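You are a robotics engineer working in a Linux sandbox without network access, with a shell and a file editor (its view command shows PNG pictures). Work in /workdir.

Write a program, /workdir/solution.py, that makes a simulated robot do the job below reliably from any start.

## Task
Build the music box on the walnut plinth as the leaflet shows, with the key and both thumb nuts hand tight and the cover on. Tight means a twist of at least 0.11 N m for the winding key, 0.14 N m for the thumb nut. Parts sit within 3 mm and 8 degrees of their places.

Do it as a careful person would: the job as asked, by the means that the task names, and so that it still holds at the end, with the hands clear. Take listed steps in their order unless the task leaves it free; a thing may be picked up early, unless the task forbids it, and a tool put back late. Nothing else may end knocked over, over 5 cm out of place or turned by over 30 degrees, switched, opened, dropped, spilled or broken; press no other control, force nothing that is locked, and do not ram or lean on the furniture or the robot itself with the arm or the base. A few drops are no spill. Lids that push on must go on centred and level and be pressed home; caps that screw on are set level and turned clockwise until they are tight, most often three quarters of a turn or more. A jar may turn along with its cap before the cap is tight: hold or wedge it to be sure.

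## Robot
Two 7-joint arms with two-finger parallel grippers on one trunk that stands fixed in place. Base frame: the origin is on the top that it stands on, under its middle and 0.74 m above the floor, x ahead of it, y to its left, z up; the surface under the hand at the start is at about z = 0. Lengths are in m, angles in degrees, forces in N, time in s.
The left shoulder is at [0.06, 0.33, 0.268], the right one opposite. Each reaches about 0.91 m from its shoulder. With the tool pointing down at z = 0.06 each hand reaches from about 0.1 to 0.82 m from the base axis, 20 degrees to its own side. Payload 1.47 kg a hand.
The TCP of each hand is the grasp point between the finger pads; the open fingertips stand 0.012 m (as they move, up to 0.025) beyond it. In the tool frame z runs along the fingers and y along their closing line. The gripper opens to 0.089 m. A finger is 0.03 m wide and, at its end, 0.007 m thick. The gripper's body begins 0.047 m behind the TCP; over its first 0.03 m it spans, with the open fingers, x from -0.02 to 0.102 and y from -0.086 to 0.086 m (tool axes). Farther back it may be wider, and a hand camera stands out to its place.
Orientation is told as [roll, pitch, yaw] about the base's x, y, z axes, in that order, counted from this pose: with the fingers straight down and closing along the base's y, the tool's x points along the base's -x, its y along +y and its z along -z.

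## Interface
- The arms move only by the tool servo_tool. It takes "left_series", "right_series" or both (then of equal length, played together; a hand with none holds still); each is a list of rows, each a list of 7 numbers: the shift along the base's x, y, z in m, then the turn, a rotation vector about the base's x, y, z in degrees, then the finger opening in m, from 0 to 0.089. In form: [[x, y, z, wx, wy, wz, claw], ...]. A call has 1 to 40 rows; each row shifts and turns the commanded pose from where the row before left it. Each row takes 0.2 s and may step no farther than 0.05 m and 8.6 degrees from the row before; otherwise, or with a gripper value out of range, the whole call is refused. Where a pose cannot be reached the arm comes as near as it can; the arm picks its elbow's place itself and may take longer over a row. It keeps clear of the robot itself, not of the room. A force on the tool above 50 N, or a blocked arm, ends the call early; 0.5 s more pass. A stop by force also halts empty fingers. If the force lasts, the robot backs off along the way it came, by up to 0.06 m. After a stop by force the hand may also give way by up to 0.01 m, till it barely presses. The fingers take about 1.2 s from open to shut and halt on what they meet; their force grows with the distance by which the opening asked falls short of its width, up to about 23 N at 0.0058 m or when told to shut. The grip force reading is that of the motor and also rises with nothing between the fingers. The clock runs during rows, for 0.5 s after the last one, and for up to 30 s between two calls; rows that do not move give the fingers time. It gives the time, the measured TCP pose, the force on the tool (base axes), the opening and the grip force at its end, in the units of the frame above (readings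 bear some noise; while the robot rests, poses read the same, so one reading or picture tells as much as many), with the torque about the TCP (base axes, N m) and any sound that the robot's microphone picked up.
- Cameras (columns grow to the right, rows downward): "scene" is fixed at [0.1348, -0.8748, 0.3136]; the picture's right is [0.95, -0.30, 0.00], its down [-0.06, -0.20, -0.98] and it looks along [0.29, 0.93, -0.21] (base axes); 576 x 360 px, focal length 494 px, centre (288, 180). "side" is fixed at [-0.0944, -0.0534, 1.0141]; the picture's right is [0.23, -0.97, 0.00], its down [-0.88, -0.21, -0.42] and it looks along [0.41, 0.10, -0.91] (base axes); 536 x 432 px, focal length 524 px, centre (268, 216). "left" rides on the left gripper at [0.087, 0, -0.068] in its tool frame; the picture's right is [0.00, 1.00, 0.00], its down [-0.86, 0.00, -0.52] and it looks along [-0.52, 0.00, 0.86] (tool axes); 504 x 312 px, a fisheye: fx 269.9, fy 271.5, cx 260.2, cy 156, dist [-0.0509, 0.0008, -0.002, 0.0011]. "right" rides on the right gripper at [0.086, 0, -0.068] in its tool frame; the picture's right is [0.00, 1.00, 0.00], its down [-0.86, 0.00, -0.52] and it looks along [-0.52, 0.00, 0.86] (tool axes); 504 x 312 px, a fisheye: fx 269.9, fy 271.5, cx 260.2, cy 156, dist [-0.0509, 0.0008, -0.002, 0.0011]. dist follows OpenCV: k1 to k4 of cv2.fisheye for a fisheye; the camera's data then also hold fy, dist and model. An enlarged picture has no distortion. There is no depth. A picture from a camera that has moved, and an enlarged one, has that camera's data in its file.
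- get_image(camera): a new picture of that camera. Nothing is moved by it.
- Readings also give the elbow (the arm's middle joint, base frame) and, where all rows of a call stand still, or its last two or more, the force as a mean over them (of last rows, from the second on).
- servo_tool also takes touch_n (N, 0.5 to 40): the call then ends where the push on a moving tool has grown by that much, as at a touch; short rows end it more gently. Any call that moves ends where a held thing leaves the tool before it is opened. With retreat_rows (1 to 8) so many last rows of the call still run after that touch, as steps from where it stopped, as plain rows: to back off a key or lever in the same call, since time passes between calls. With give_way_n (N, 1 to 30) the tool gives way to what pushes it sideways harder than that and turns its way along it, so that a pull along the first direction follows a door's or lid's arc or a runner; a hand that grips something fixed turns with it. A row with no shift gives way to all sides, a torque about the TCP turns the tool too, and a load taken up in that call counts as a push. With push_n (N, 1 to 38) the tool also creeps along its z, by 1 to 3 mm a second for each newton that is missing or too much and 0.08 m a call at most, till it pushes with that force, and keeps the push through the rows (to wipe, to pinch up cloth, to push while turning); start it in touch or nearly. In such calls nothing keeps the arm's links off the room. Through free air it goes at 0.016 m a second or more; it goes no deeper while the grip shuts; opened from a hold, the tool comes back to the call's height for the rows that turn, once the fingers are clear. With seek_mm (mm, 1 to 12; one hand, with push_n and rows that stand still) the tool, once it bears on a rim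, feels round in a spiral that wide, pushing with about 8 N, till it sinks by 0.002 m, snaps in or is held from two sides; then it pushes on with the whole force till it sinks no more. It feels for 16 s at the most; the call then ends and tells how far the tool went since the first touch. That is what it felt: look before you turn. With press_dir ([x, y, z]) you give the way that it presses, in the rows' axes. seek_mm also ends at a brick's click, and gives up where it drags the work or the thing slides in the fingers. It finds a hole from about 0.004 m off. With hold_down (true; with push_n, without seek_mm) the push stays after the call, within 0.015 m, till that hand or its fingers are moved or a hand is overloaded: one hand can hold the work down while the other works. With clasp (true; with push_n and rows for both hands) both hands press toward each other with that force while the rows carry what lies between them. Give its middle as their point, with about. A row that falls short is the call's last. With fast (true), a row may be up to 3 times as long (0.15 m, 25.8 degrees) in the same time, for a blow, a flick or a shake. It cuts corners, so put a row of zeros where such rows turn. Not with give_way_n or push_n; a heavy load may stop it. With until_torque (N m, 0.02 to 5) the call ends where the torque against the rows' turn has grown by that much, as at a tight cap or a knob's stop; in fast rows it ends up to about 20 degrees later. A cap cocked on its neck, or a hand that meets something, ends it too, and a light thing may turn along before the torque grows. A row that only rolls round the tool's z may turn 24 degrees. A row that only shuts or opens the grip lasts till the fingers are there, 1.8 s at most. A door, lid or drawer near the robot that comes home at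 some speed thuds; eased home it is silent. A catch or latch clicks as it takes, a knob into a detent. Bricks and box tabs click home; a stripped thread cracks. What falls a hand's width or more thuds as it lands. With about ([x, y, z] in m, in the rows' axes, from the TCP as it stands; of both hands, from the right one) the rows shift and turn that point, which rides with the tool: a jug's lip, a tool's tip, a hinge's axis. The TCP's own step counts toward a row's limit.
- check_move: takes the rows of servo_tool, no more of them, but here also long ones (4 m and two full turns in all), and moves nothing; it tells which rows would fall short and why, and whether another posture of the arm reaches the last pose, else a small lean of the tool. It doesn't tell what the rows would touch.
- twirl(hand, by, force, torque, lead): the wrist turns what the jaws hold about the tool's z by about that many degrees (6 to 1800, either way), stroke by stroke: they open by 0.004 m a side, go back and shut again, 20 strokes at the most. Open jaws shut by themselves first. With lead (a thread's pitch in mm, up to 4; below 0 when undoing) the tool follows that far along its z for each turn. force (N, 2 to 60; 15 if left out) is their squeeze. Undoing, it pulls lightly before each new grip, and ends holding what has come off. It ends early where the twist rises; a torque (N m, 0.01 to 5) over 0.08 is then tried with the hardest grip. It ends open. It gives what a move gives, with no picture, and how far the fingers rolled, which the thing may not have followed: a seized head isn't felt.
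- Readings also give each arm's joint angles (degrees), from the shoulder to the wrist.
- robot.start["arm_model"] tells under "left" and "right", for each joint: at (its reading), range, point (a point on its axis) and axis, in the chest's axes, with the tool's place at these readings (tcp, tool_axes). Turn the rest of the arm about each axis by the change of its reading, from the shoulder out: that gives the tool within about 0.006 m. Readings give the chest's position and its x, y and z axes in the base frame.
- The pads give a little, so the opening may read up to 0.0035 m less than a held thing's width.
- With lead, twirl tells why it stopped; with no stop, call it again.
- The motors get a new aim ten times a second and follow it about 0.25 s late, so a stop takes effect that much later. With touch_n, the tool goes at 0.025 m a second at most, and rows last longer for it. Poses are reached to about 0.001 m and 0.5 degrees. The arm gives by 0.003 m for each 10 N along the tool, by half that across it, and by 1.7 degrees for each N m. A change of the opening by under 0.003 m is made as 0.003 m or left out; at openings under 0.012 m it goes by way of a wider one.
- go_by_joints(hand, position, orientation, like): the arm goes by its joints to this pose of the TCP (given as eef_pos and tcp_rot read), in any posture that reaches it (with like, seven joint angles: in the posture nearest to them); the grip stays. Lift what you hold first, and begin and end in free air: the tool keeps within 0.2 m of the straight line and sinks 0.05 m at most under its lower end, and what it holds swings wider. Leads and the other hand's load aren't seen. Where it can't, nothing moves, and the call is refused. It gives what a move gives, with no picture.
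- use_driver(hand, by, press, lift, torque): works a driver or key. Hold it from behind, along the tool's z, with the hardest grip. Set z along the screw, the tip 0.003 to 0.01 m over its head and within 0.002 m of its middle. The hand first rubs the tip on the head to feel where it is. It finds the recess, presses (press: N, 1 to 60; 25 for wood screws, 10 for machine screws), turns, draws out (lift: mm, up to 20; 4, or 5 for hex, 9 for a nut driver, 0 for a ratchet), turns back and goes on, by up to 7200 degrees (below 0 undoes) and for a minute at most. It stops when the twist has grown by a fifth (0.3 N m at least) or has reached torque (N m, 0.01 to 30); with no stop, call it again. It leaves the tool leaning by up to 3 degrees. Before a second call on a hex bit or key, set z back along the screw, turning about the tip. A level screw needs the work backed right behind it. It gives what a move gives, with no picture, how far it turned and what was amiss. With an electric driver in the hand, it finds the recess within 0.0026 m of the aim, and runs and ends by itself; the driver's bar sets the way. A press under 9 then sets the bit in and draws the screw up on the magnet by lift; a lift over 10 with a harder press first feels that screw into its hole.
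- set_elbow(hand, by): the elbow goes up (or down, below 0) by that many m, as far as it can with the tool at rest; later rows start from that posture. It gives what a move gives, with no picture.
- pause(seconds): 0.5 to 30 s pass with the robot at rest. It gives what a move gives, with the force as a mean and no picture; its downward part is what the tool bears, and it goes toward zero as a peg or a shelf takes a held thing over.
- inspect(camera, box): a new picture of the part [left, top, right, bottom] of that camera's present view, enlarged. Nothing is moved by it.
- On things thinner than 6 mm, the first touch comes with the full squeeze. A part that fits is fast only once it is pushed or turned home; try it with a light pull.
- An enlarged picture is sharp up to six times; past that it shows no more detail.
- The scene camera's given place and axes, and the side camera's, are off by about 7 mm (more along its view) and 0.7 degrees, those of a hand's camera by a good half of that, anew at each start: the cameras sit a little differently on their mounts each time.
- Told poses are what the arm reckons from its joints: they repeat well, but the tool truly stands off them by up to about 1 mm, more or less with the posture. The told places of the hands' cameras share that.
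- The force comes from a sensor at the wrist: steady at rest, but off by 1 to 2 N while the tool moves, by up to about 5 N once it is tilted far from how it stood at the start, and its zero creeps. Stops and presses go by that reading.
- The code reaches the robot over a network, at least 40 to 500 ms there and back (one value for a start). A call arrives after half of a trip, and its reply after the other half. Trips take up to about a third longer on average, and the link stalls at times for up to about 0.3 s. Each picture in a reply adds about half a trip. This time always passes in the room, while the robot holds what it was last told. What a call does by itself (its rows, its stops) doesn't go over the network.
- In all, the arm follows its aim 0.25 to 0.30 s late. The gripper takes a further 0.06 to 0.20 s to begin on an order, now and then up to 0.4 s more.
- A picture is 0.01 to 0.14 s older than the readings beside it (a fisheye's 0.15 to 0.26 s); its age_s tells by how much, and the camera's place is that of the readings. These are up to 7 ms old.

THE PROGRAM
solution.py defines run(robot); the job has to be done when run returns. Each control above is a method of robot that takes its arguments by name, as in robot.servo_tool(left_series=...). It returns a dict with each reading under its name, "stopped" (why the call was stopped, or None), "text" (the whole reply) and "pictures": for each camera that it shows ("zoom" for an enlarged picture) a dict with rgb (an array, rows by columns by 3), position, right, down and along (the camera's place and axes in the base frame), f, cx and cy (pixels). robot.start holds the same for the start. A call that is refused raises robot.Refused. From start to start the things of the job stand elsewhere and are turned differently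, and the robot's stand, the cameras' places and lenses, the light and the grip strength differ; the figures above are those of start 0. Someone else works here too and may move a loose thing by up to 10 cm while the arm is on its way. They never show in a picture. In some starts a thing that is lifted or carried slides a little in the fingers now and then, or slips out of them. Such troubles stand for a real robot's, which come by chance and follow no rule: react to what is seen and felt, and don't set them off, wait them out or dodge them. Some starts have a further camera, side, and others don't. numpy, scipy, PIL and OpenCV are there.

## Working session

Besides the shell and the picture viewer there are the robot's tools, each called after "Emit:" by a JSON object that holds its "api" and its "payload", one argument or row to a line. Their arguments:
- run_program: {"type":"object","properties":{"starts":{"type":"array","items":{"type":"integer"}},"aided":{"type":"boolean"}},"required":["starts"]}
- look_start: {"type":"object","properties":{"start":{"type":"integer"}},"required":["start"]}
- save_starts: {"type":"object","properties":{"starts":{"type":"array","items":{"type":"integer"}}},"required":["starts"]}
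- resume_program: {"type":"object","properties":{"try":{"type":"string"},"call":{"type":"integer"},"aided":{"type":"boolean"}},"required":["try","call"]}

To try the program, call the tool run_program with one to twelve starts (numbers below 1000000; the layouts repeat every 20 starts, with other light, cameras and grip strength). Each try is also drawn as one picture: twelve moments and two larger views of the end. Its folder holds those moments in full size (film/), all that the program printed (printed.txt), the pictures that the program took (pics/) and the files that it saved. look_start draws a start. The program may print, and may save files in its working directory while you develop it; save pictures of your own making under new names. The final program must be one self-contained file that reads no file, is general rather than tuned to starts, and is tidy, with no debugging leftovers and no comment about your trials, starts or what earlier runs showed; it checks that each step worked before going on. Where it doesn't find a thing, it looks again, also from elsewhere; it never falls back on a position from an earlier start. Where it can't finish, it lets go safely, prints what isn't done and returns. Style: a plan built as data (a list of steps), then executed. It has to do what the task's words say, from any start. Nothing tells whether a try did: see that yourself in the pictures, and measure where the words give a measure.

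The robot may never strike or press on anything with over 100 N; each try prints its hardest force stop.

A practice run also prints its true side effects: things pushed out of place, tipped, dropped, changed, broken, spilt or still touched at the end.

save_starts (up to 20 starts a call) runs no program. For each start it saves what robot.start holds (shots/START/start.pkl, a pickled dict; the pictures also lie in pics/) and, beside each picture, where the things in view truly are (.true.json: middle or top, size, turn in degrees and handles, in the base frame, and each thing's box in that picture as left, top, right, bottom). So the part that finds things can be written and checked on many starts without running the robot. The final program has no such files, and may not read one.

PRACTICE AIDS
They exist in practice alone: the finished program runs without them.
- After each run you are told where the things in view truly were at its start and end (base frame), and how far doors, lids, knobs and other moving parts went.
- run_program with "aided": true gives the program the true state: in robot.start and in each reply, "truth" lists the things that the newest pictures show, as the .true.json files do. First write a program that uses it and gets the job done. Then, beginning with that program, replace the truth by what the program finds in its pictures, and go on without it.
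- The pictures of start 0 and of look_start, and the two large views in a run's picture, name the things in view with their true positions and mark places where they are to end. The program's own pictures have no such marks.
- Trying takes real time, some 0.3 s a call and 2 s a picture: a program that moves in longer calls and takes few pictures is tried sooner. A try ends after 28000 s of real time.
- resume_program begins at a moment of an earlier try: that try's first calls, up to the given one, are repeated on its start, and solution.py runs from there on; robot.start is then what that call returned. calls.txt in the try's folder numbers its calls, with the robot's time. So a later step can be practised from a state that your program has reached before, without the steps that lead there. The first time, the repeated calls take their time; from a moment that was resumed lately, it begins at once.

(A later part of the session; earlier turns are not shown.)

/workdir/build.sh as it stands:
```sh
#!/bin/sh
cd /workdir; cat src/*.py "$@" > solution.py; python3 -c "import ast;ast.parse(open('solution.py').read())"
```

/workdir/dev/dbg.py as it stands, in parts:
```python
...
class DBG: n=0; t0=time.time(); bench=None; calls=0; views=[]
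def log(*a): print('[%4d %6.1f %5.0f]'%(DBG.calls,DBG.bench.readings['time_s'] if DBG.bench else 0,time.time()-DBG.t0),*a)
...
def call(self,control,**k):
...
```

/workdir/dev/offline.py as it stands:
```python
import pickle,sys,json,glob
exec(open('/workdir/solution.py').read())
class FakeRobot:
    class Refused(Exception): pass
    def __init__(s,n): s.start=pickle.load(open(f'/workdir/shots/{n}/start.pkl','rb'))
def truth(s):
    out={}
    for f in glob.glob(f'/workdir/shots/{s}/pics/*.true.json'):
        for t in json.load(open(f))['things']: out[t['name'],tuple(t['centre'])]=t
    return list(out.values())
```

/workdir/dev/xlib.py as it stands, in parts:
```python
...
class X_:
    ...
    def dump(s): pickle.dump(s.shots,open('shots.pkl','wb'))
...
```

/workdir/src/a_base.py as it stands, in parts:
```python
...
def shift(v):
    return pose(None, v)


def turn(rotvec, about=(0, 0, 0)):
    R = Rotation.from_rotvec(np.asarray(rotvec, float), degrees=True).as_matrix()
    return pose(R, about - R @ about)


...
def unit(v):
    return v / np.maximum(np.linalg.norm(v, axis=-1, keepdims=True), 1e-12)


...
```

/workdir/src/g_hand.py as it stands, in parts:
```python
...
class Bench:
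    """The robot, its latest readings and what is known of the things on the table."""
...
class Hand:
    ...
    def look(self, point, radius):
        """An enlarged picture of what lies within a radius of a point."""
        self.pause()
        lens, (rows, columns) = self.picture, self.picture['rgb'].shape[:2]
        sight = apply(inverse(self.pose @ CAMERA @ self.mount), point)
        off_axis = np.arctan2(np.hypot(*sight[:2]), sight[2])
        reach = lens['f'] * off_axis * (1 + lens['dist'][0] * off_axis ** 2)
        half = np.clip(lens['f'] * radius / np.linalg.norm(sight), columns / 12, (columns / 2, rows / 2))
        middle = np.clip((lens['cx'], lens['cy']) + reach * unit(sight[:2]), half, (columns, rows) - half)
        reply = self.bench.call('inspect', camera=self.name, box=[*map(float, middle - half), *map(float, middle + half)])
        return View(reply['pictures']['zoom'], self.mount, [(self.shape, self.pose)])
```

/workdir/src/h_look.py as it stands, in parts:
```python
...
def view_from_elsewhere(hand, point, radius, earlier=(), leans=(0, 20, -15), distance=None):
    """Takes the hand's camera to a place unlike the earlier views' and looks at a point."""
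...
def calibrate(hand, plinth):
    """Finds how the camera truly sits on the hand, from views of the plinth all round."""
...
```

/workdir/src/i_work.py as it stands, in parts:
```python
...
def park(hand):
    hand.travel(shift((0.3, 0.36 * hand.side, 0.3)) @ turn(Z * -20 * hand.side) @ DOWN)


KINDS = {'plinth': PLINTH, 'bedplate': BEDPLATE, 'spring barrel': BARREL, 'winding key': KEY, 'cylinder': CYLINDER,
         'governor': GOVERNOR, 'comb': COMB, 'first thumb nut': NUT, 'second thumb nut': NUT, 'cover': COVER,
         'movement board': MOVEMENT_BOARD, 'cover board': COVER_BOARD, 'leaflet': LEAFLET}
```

View /tmp/m.png

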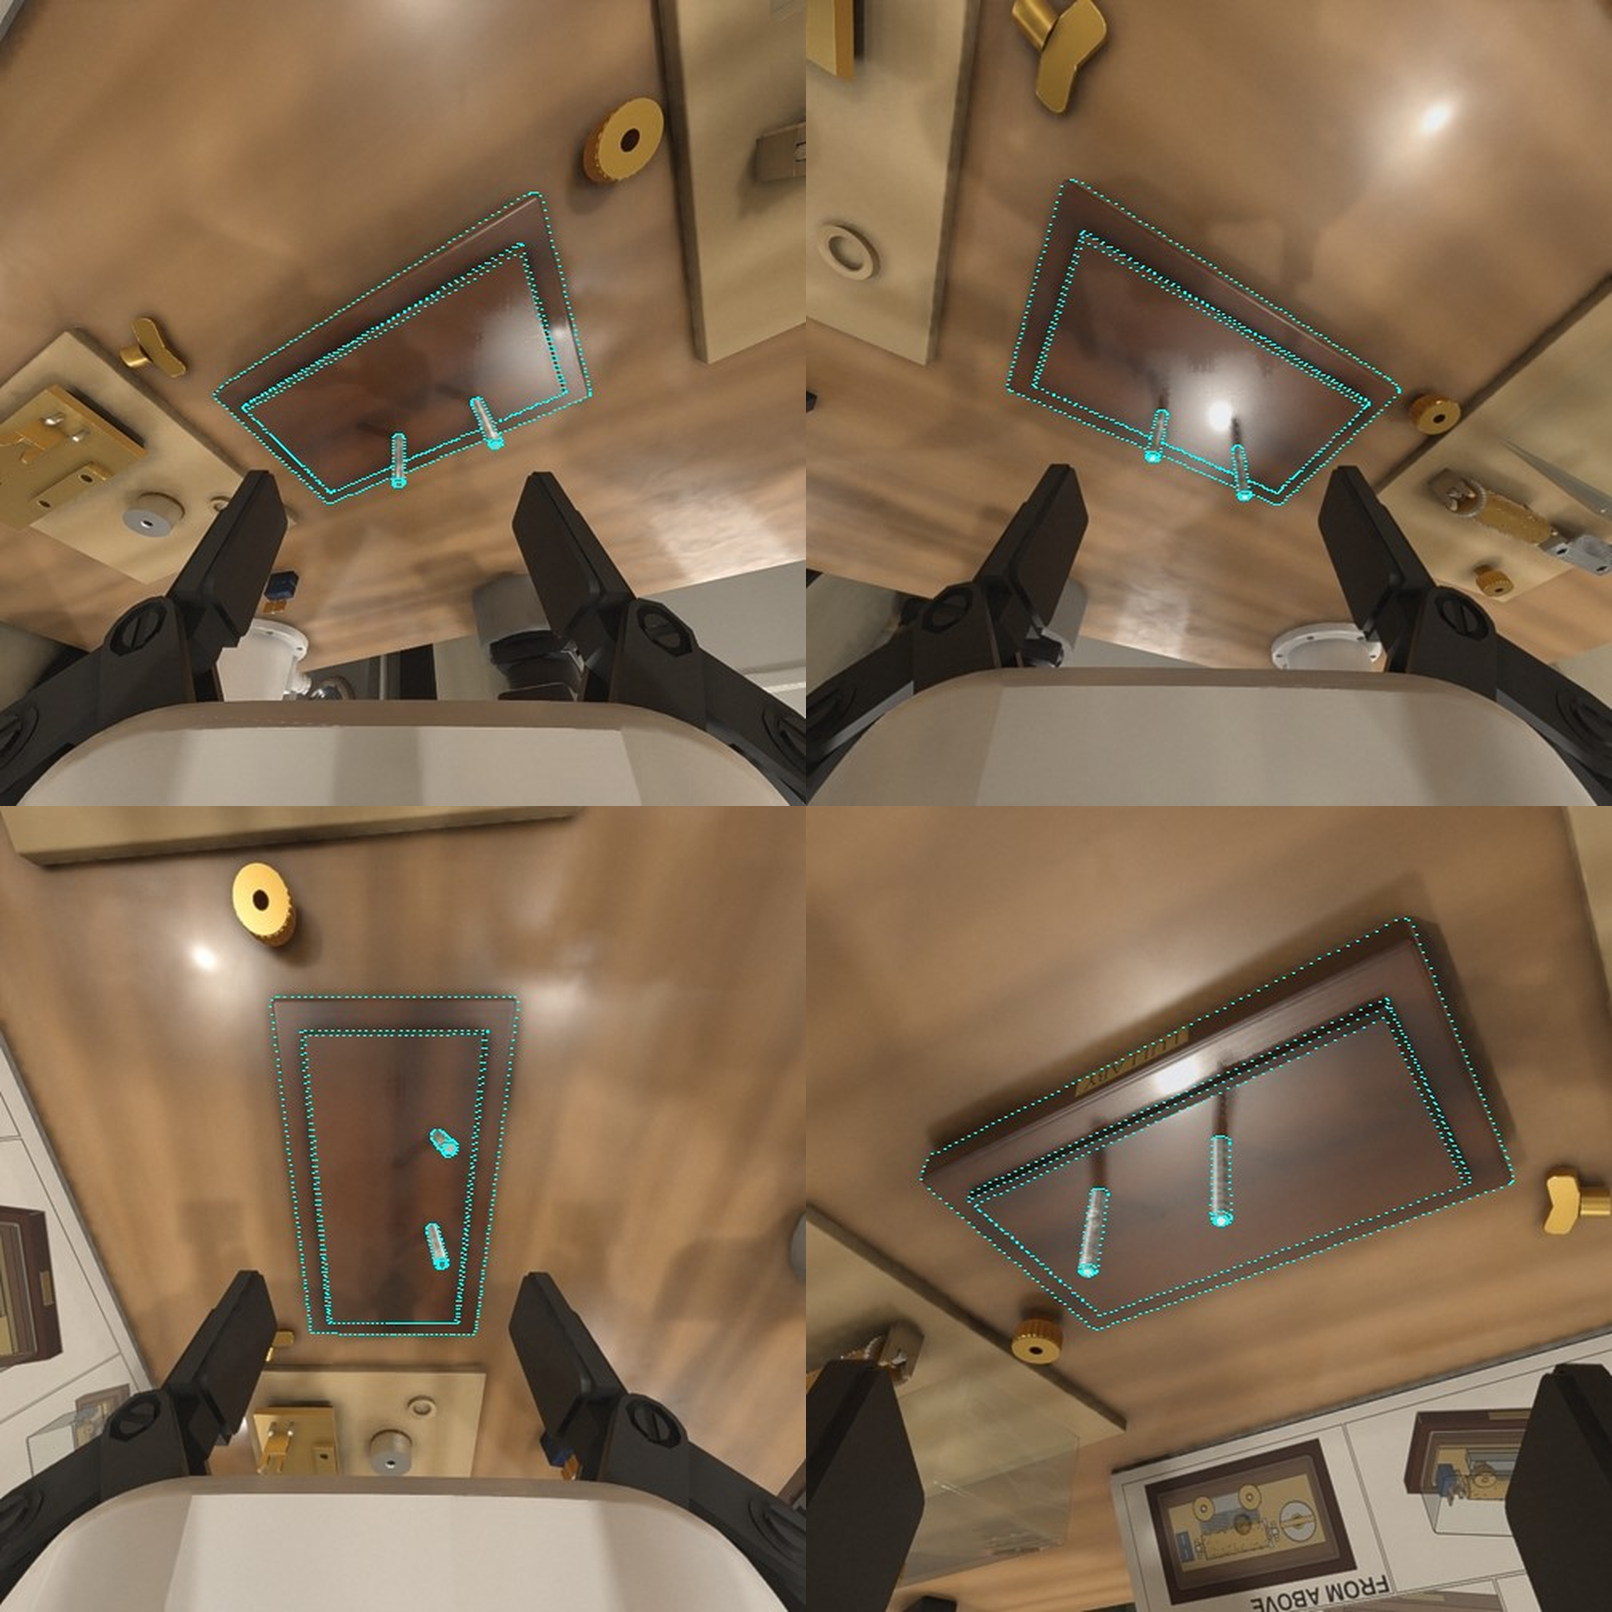

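```bash
cd /workdir && python3 - <<'EOF'
s=open('src/g_hand.py').read()
a=s.index("        off_axis = np.arctan2"); b=s.index("        reply = self.bench.call('inspect'")
s=s[:a]+'''        angles = np.arctan2((np.hypot(*sight[:2]), radius * 2 ** 0.5), (sight[2], np.linalg.norm(sight)))
        reach, corner = lens['f'] * angles * (1 + lens['dist'][0] * angles ** 2)
        half = np.clip(corner / 2 ** 0.5, columns / 12, rows / 2)
        middle = np.clip((lens['cx'], lens['cy']) + reach * unit(sight[:2]), half, (columns - half, rows - half))
'''+s[b:]
open('src/g_hand.py','w').write(s)
EOF
./build.sh dev/dbg.py; cat > /tmp/t.py <<'EOF'
exec(open('/workdir/dev/offline.py').read())
for s in range(20):
    tr=truth(s); r=FakeRobot(s)
    ab={'walnut plinth':'PL','bedplate':'bed','spring barrel':'bar','winding key':'key','fan governor':'gov','pinned cylinder':'cyl','steel comb':'comb','thumb nut':'nut','clear cover':'cov','movement board':'MB','cover board':'CB','music box leaflet':'LF','pen pot':'pot','tape measure':'tape'}
    o=[]
    for n in ab:
        for t in tr:
            if t['name']==n: o.append(f"{ab[n]}({t['centre'][0]*1e3:.0f},{t['centre'][1]*1e3:.0f}"+(f",t{t['tilt']:.0f}" if t.get('tilt',0)>2 else '')+(f",y{t['yaw']:.0f}" if ab[n] in('key','LF') else '')+")")
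    print(s,' '.join(o),[t['name'] for t in tr if t['name'] not in ab],'side' in r.start['pictures'],np.round(r.start['left_eef_pos'],2),np.round(r.start['right_eef_pos'],2))
print([t for t in truth(0) if t['name'] in('pen pot','music box leaflet')])
EOF
python3 /tmp/t.py
```

```text
0 PL(321,-14) bed(404,207,t7) bar(218,292,t18) key(250,158,t106,y-56) gov(210,359) cyl(323,-225) comb(324,-328) nut(277,-226) nut(260,-310) cov(417,-278) MB(325,220) CB(345,-270) LF(608,-69,y-88) pot(650,480) [] True [0.42 0.19 0.26] [ 0.44 -0.14  0.26]
1 PL(327,-18) bed(401,222) bar(201,302) key(311,158,t105,y10) gov(286,302) cyl(288,-214) comb(328,-310) nut(227,-158) nut(281,-300) cov(407,-247) MB(331,236) CB(345,-251) LF(596,-73,y-86) [] True [0.34 0.2  0.35] [ 0.44 -0.15  0.28]
2 PL(258,-53) bed(324,141) bar(198,303) key(243,85,t106,y97) gov(99,175) cyl(234,-226) comb(276,-391) nut(353,-187) nut(213,-370) cov(362,-338) MB(275,170) CB(300,-335) LF(539,-37,y-91) [] True [0.38 0.11 0.35] [ 0.42 -0.2   0.3 ]
3 PL(201,-119) bed(271,87) bar(189,234,t16) key(177,54,y-90) gov(40,98) cyl(224,-300) comb(229,-432) nut(279,-318) nut(180,-405) cov(375,-463,t4) MB(225,120) CB(255,-376) LF(505,-146,y-90) pot(550,380) tape(550,-620) [] True [0.46 0.   0.26] [ 0.46 -0.47  0.29]
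4 PL(327,-33) bed(373,220) bar(246,335,t16) key(295,104,t105,y-32) gov(189,236) cyl(323,-225) comb(324,-328) nut(392,-202) nut(260,-310) cov(469,-329,t4) MB(325,220) CB(345,-270) LF(587,108,y-86) [] True [0.44 0.14 0.26] [ 0.42 -0.19  0.3 ]
5 PL(302,-113) bed(382,136) bar(298,175) key(261,64,t106,y67) gov(168,247) cyl(280,-275) comb(324,-428) nut(268,-364) nut(281,-423) cov(407,-371) MB(335,129) CB(345,-371) LF(601,-77,y-93) [] True [0.39 0.04 0.33] [ 0.37 -0.28  0.33]
6 PL(270,-110) bed(279,125) bar(226,264) key(182,22,t115,y38) gov(169,233) cyl(350,-323) comb(274,-428) nut(248,-280) nut(210,-410) cov(396,-462,t4) MB(275,120) CB(295,-370) LF(547,-140,y-93) tape(600,-620) [] True [0.38 0.08 0.32] [ 0.42 -0.41  0.33]
7 PL(300,-70) bed(345,174) bar(222,214) key(331,67,t105,y67) gov(264,289) cyl(338,-186,t67) comb(324,-378) nut(247,-229) nut(260,-360) cov(407,-320) MB(308,160) CB(345,-320) LF(595,0,y-92) pot(650,430) [] True [0.44 0.14 0.25] [ 0.46 -0.2   0.27]
8 PL(307,-17) bed(389,210) bar(194,268) key(274,115,t122,y37) gov(248,281) cyl(282,-166) comb(324,-328) nut(264,-240) nut(260,-310) cov(441,-338) MB(325,220) CB(345,-270) LF(601,19,y-87) [] True [0.42 0.19 0.31] [ 0.41 -0.22  0.26]
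9 PL(281,-51) bed(327,153) bar(174,284,t19) key(189,118,t105,y15) gov(226,177) cyl(323,-247) comb(274,-378) nut(219,-316) nut(210,-360) cov(421,-395,t5) MB(274,180) CB(295,-320) LF(560,-70,y-90) tape(600,-570) [] True [0.46 0.04 0.26] [ 0.5  -0.41  0.29]
10 PL(279,-102) bed(358,103,t15) bar(134,180) key(265,78,t106,y-88) gov(231,245) cyl(273,-325) comb(274,-428) nut(246,-233) nut(210,-410) cov(408,-444,t4) MB(275,120) CB(295,-370) LF(556,-68,y-88) tape(600,-620) [] True [0.39 0.07 0.3 ] [ 0.47 -0.43  0.3 ]
11 PL(250,-120) bed(186,45,t6) bar(136,167) key(333,-18,t105,y113) gov(242,206) cyl(189,-269) comb(259,-435) nut(324,-312) nut(213,-412) cov(366,-468,t4) MB(275,120) CB(284,-378) LF(542,-144,y-90) tape(600,-620) [] True [0.46 0.01 0.34] [ 0.46 -0.4   0.29]
12 PL(320,16) bed(380,251) bar(153,242) key(243,219,t105,y-69) gov(257,335) cyl(391,-132) comb(325,-272) nut(237,-204) nut(261,-254) cov(427,-300,t4) MB(325,270) CB(346,-214) LF(593,112,y-91) tape(650,-470) [] True [0.43 0.18 0.3 ] [ 0.43 -0.18  0.28]
13 PL(316,73) bed(403,360,t11) bar(244,388) key(345,262,t106,y-47) gov(189,338) cyl(359,-86) comb(335,-242) nut(254,-176) nut(270,-226) cov(476,-240,t5) MB(331,329) CB(354,-184) LF(613,93,y-91) pot(650,580) [] True [0.43 0.33 0.25] [ 0.39 -0.05  0.3 ]
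14 PL(310,-16) bed(375,242,t5) bar(197,340) key(404,100,t105,y-145) gov(294,242) cyl(323,-230) comb(324,-333) nut(285,-193) nut(260,-315) cov(475,-348,t5) MB(325,220) CB(345,-275) LF(589,-20,y-93) [] True [0.37 0.14 0.31] [ 0.46 -0.17  0.25]
15 PL(300,-20) bed(373,220) bar(301,199) key(390,93,t105,y-15) gov(163,196) cyl(322,-240) comb(329,-343) nut(353,-147) nut(264,-329) cov(409,-280) MB(325,220) CB(347,-284) LF(590,0,y-88) pot(650,480) [] True [0.46 0.22 0.29] [ 0.36 -0.14  0.32]
16 PL(277,-9) bed(356,252,t7) bar(108,213) key(230,147,t105,y-46) gov(159,332,t90) cyl(301,-129,t68) comb(281,-347) nut(201,-145) nut(217,-327) cov(425,-362,t4) MB(285,241) CB(303,-289) LF(566,30,y-90) pot(600,480) [] True [0.41 0.21 0.29] [ 0.44 -0.15  0.27]
17 PL(327,-4) bed(382,263,t12) bar(224,351) key(229,154,t123,y-119) gov(190,235) cyl(250,-241) comb(328,-344) nut(286,-146) nut(265,-325) cov(412,-288) MB(325,220) CB(350,-287) LF(605,33,y-89) [] True [0.41 0.21 0.31] [ 0.36 -0.15  0.32]
18 PL(308,-98) bed(397,105,t6) bar(185,231) key(277,54,y-90) gov(264,252) cyl(324,-315) comb(327,-418) nut(276,-308) nut(263,-401) cov(409,-358) MB(325,120) CB(347,-359) LF(604,-134,y-93) pot(650,380) [] True [0.49 0.05 0.22] [ 0.4  -0.23  0.28]
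19 PL(250,-120) bed(312,128) bar(245,227) key(320,19,t95,y67) gov(222,86) cyl(327,-245) comb(274,-428) nut(192,-253) nut(210,-410) cov(386,-416) MB(264,128) CB(295,-370) LF(546,-119,y-86) tape(600,-620) [] True [0.39 0.04 0.33] [ 0.38 -0.43  0.33]
[{'name': 'music box leaflet', 'centre': [0.608, -0.069, 0.133], 'size': [0.42, 0.193, 0.265], 'yaw': -88.0, 'tilt': 0, 'foot_top_z': [0.0, 0.265], 'box': [-21, 141, 241, 374]}, {'name': 'pen pot', 'centre': [0.65, 0.48, 0.049], 'size': [0.08, 0.08, 0.098], 'yaw': -70.0, 'tilt': 0, 'foot_top_z': [0.0, 0.098], 'box': [388, 189, 455, 267]}]
```

```bash
cd /workdir && df -h /workdir | tail -1; cat > dev/r3.py <<'EOF'
def run(robot):
    bench=Bench(robot,KINDS); DBG.bench=bench; L,R=bench.hands; T=bench.things; out=[]
    _look=Hand.look
    def look(self,point,radius):
        v=_look(self,point,radius)
        out.append(dict(tag=tag,hand=self.name,png=cv2.imencode('.png',v.rgb)[1],f=v.f,cx=v.centre[0]+.5,cy=v.centre[1]+.5,told=v.told,tool=self.pose,width=self.width,point=np.array(point)))
        return v
    Hand.look=look
    tr=robot.start['truth']
    def overlook(H,p):
        try: return view_from_elsewhere(H,np.array([*p,0]),0.2,(),(30,20,10,0),0.36)
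        except NoWay as e: log('NOWAY',p,e)
    park(R); tag='first'; overlook(L,(0.27,0))
    x=[x for x in tr if x['name']=='walnut plinth'][0]
    T['plinth'].pose=shift([*x['centre'][:2],0])@turn(Z*x['yaw'])
    tag='cal'; calibrate(L,T['plinth'])
    tag='survey'
    for p in ((0.4,0.08),(0.17,0.1),(0.2,0.3),(0.4,0.3)): overlook(L,p)
    tag='wall'; L.look(np.array([0.35,0.6,0]),0.25)
    park(L); tag='cal'; calibrate(R,T['plinth']); tag='survey'
    for p in ((0.17,-0.14),(0.4,-0.15),(0.4,-0.38),(0.2,-0.38)): overlook(R,p)
    seen={}
    for x in tr+robot.get_image(camera='scene')['truth']+robot.get_image(camera='right')['truth']: seen[x['name'],tuple(np.round(x['centre'],3))]=x
    pickle.dump(dict(views=out,mounts={h.name:h.mount for h in bench.hands},level=bench.level,plinth=T['plinth'].pose,truth=list(seen.values())),open('survey.pkl','wb'))
EOF
./build.sh dev/dbg.py dev/r3.py
```

```text
/dev/vda        252G  1.8G   80G   3% /
```

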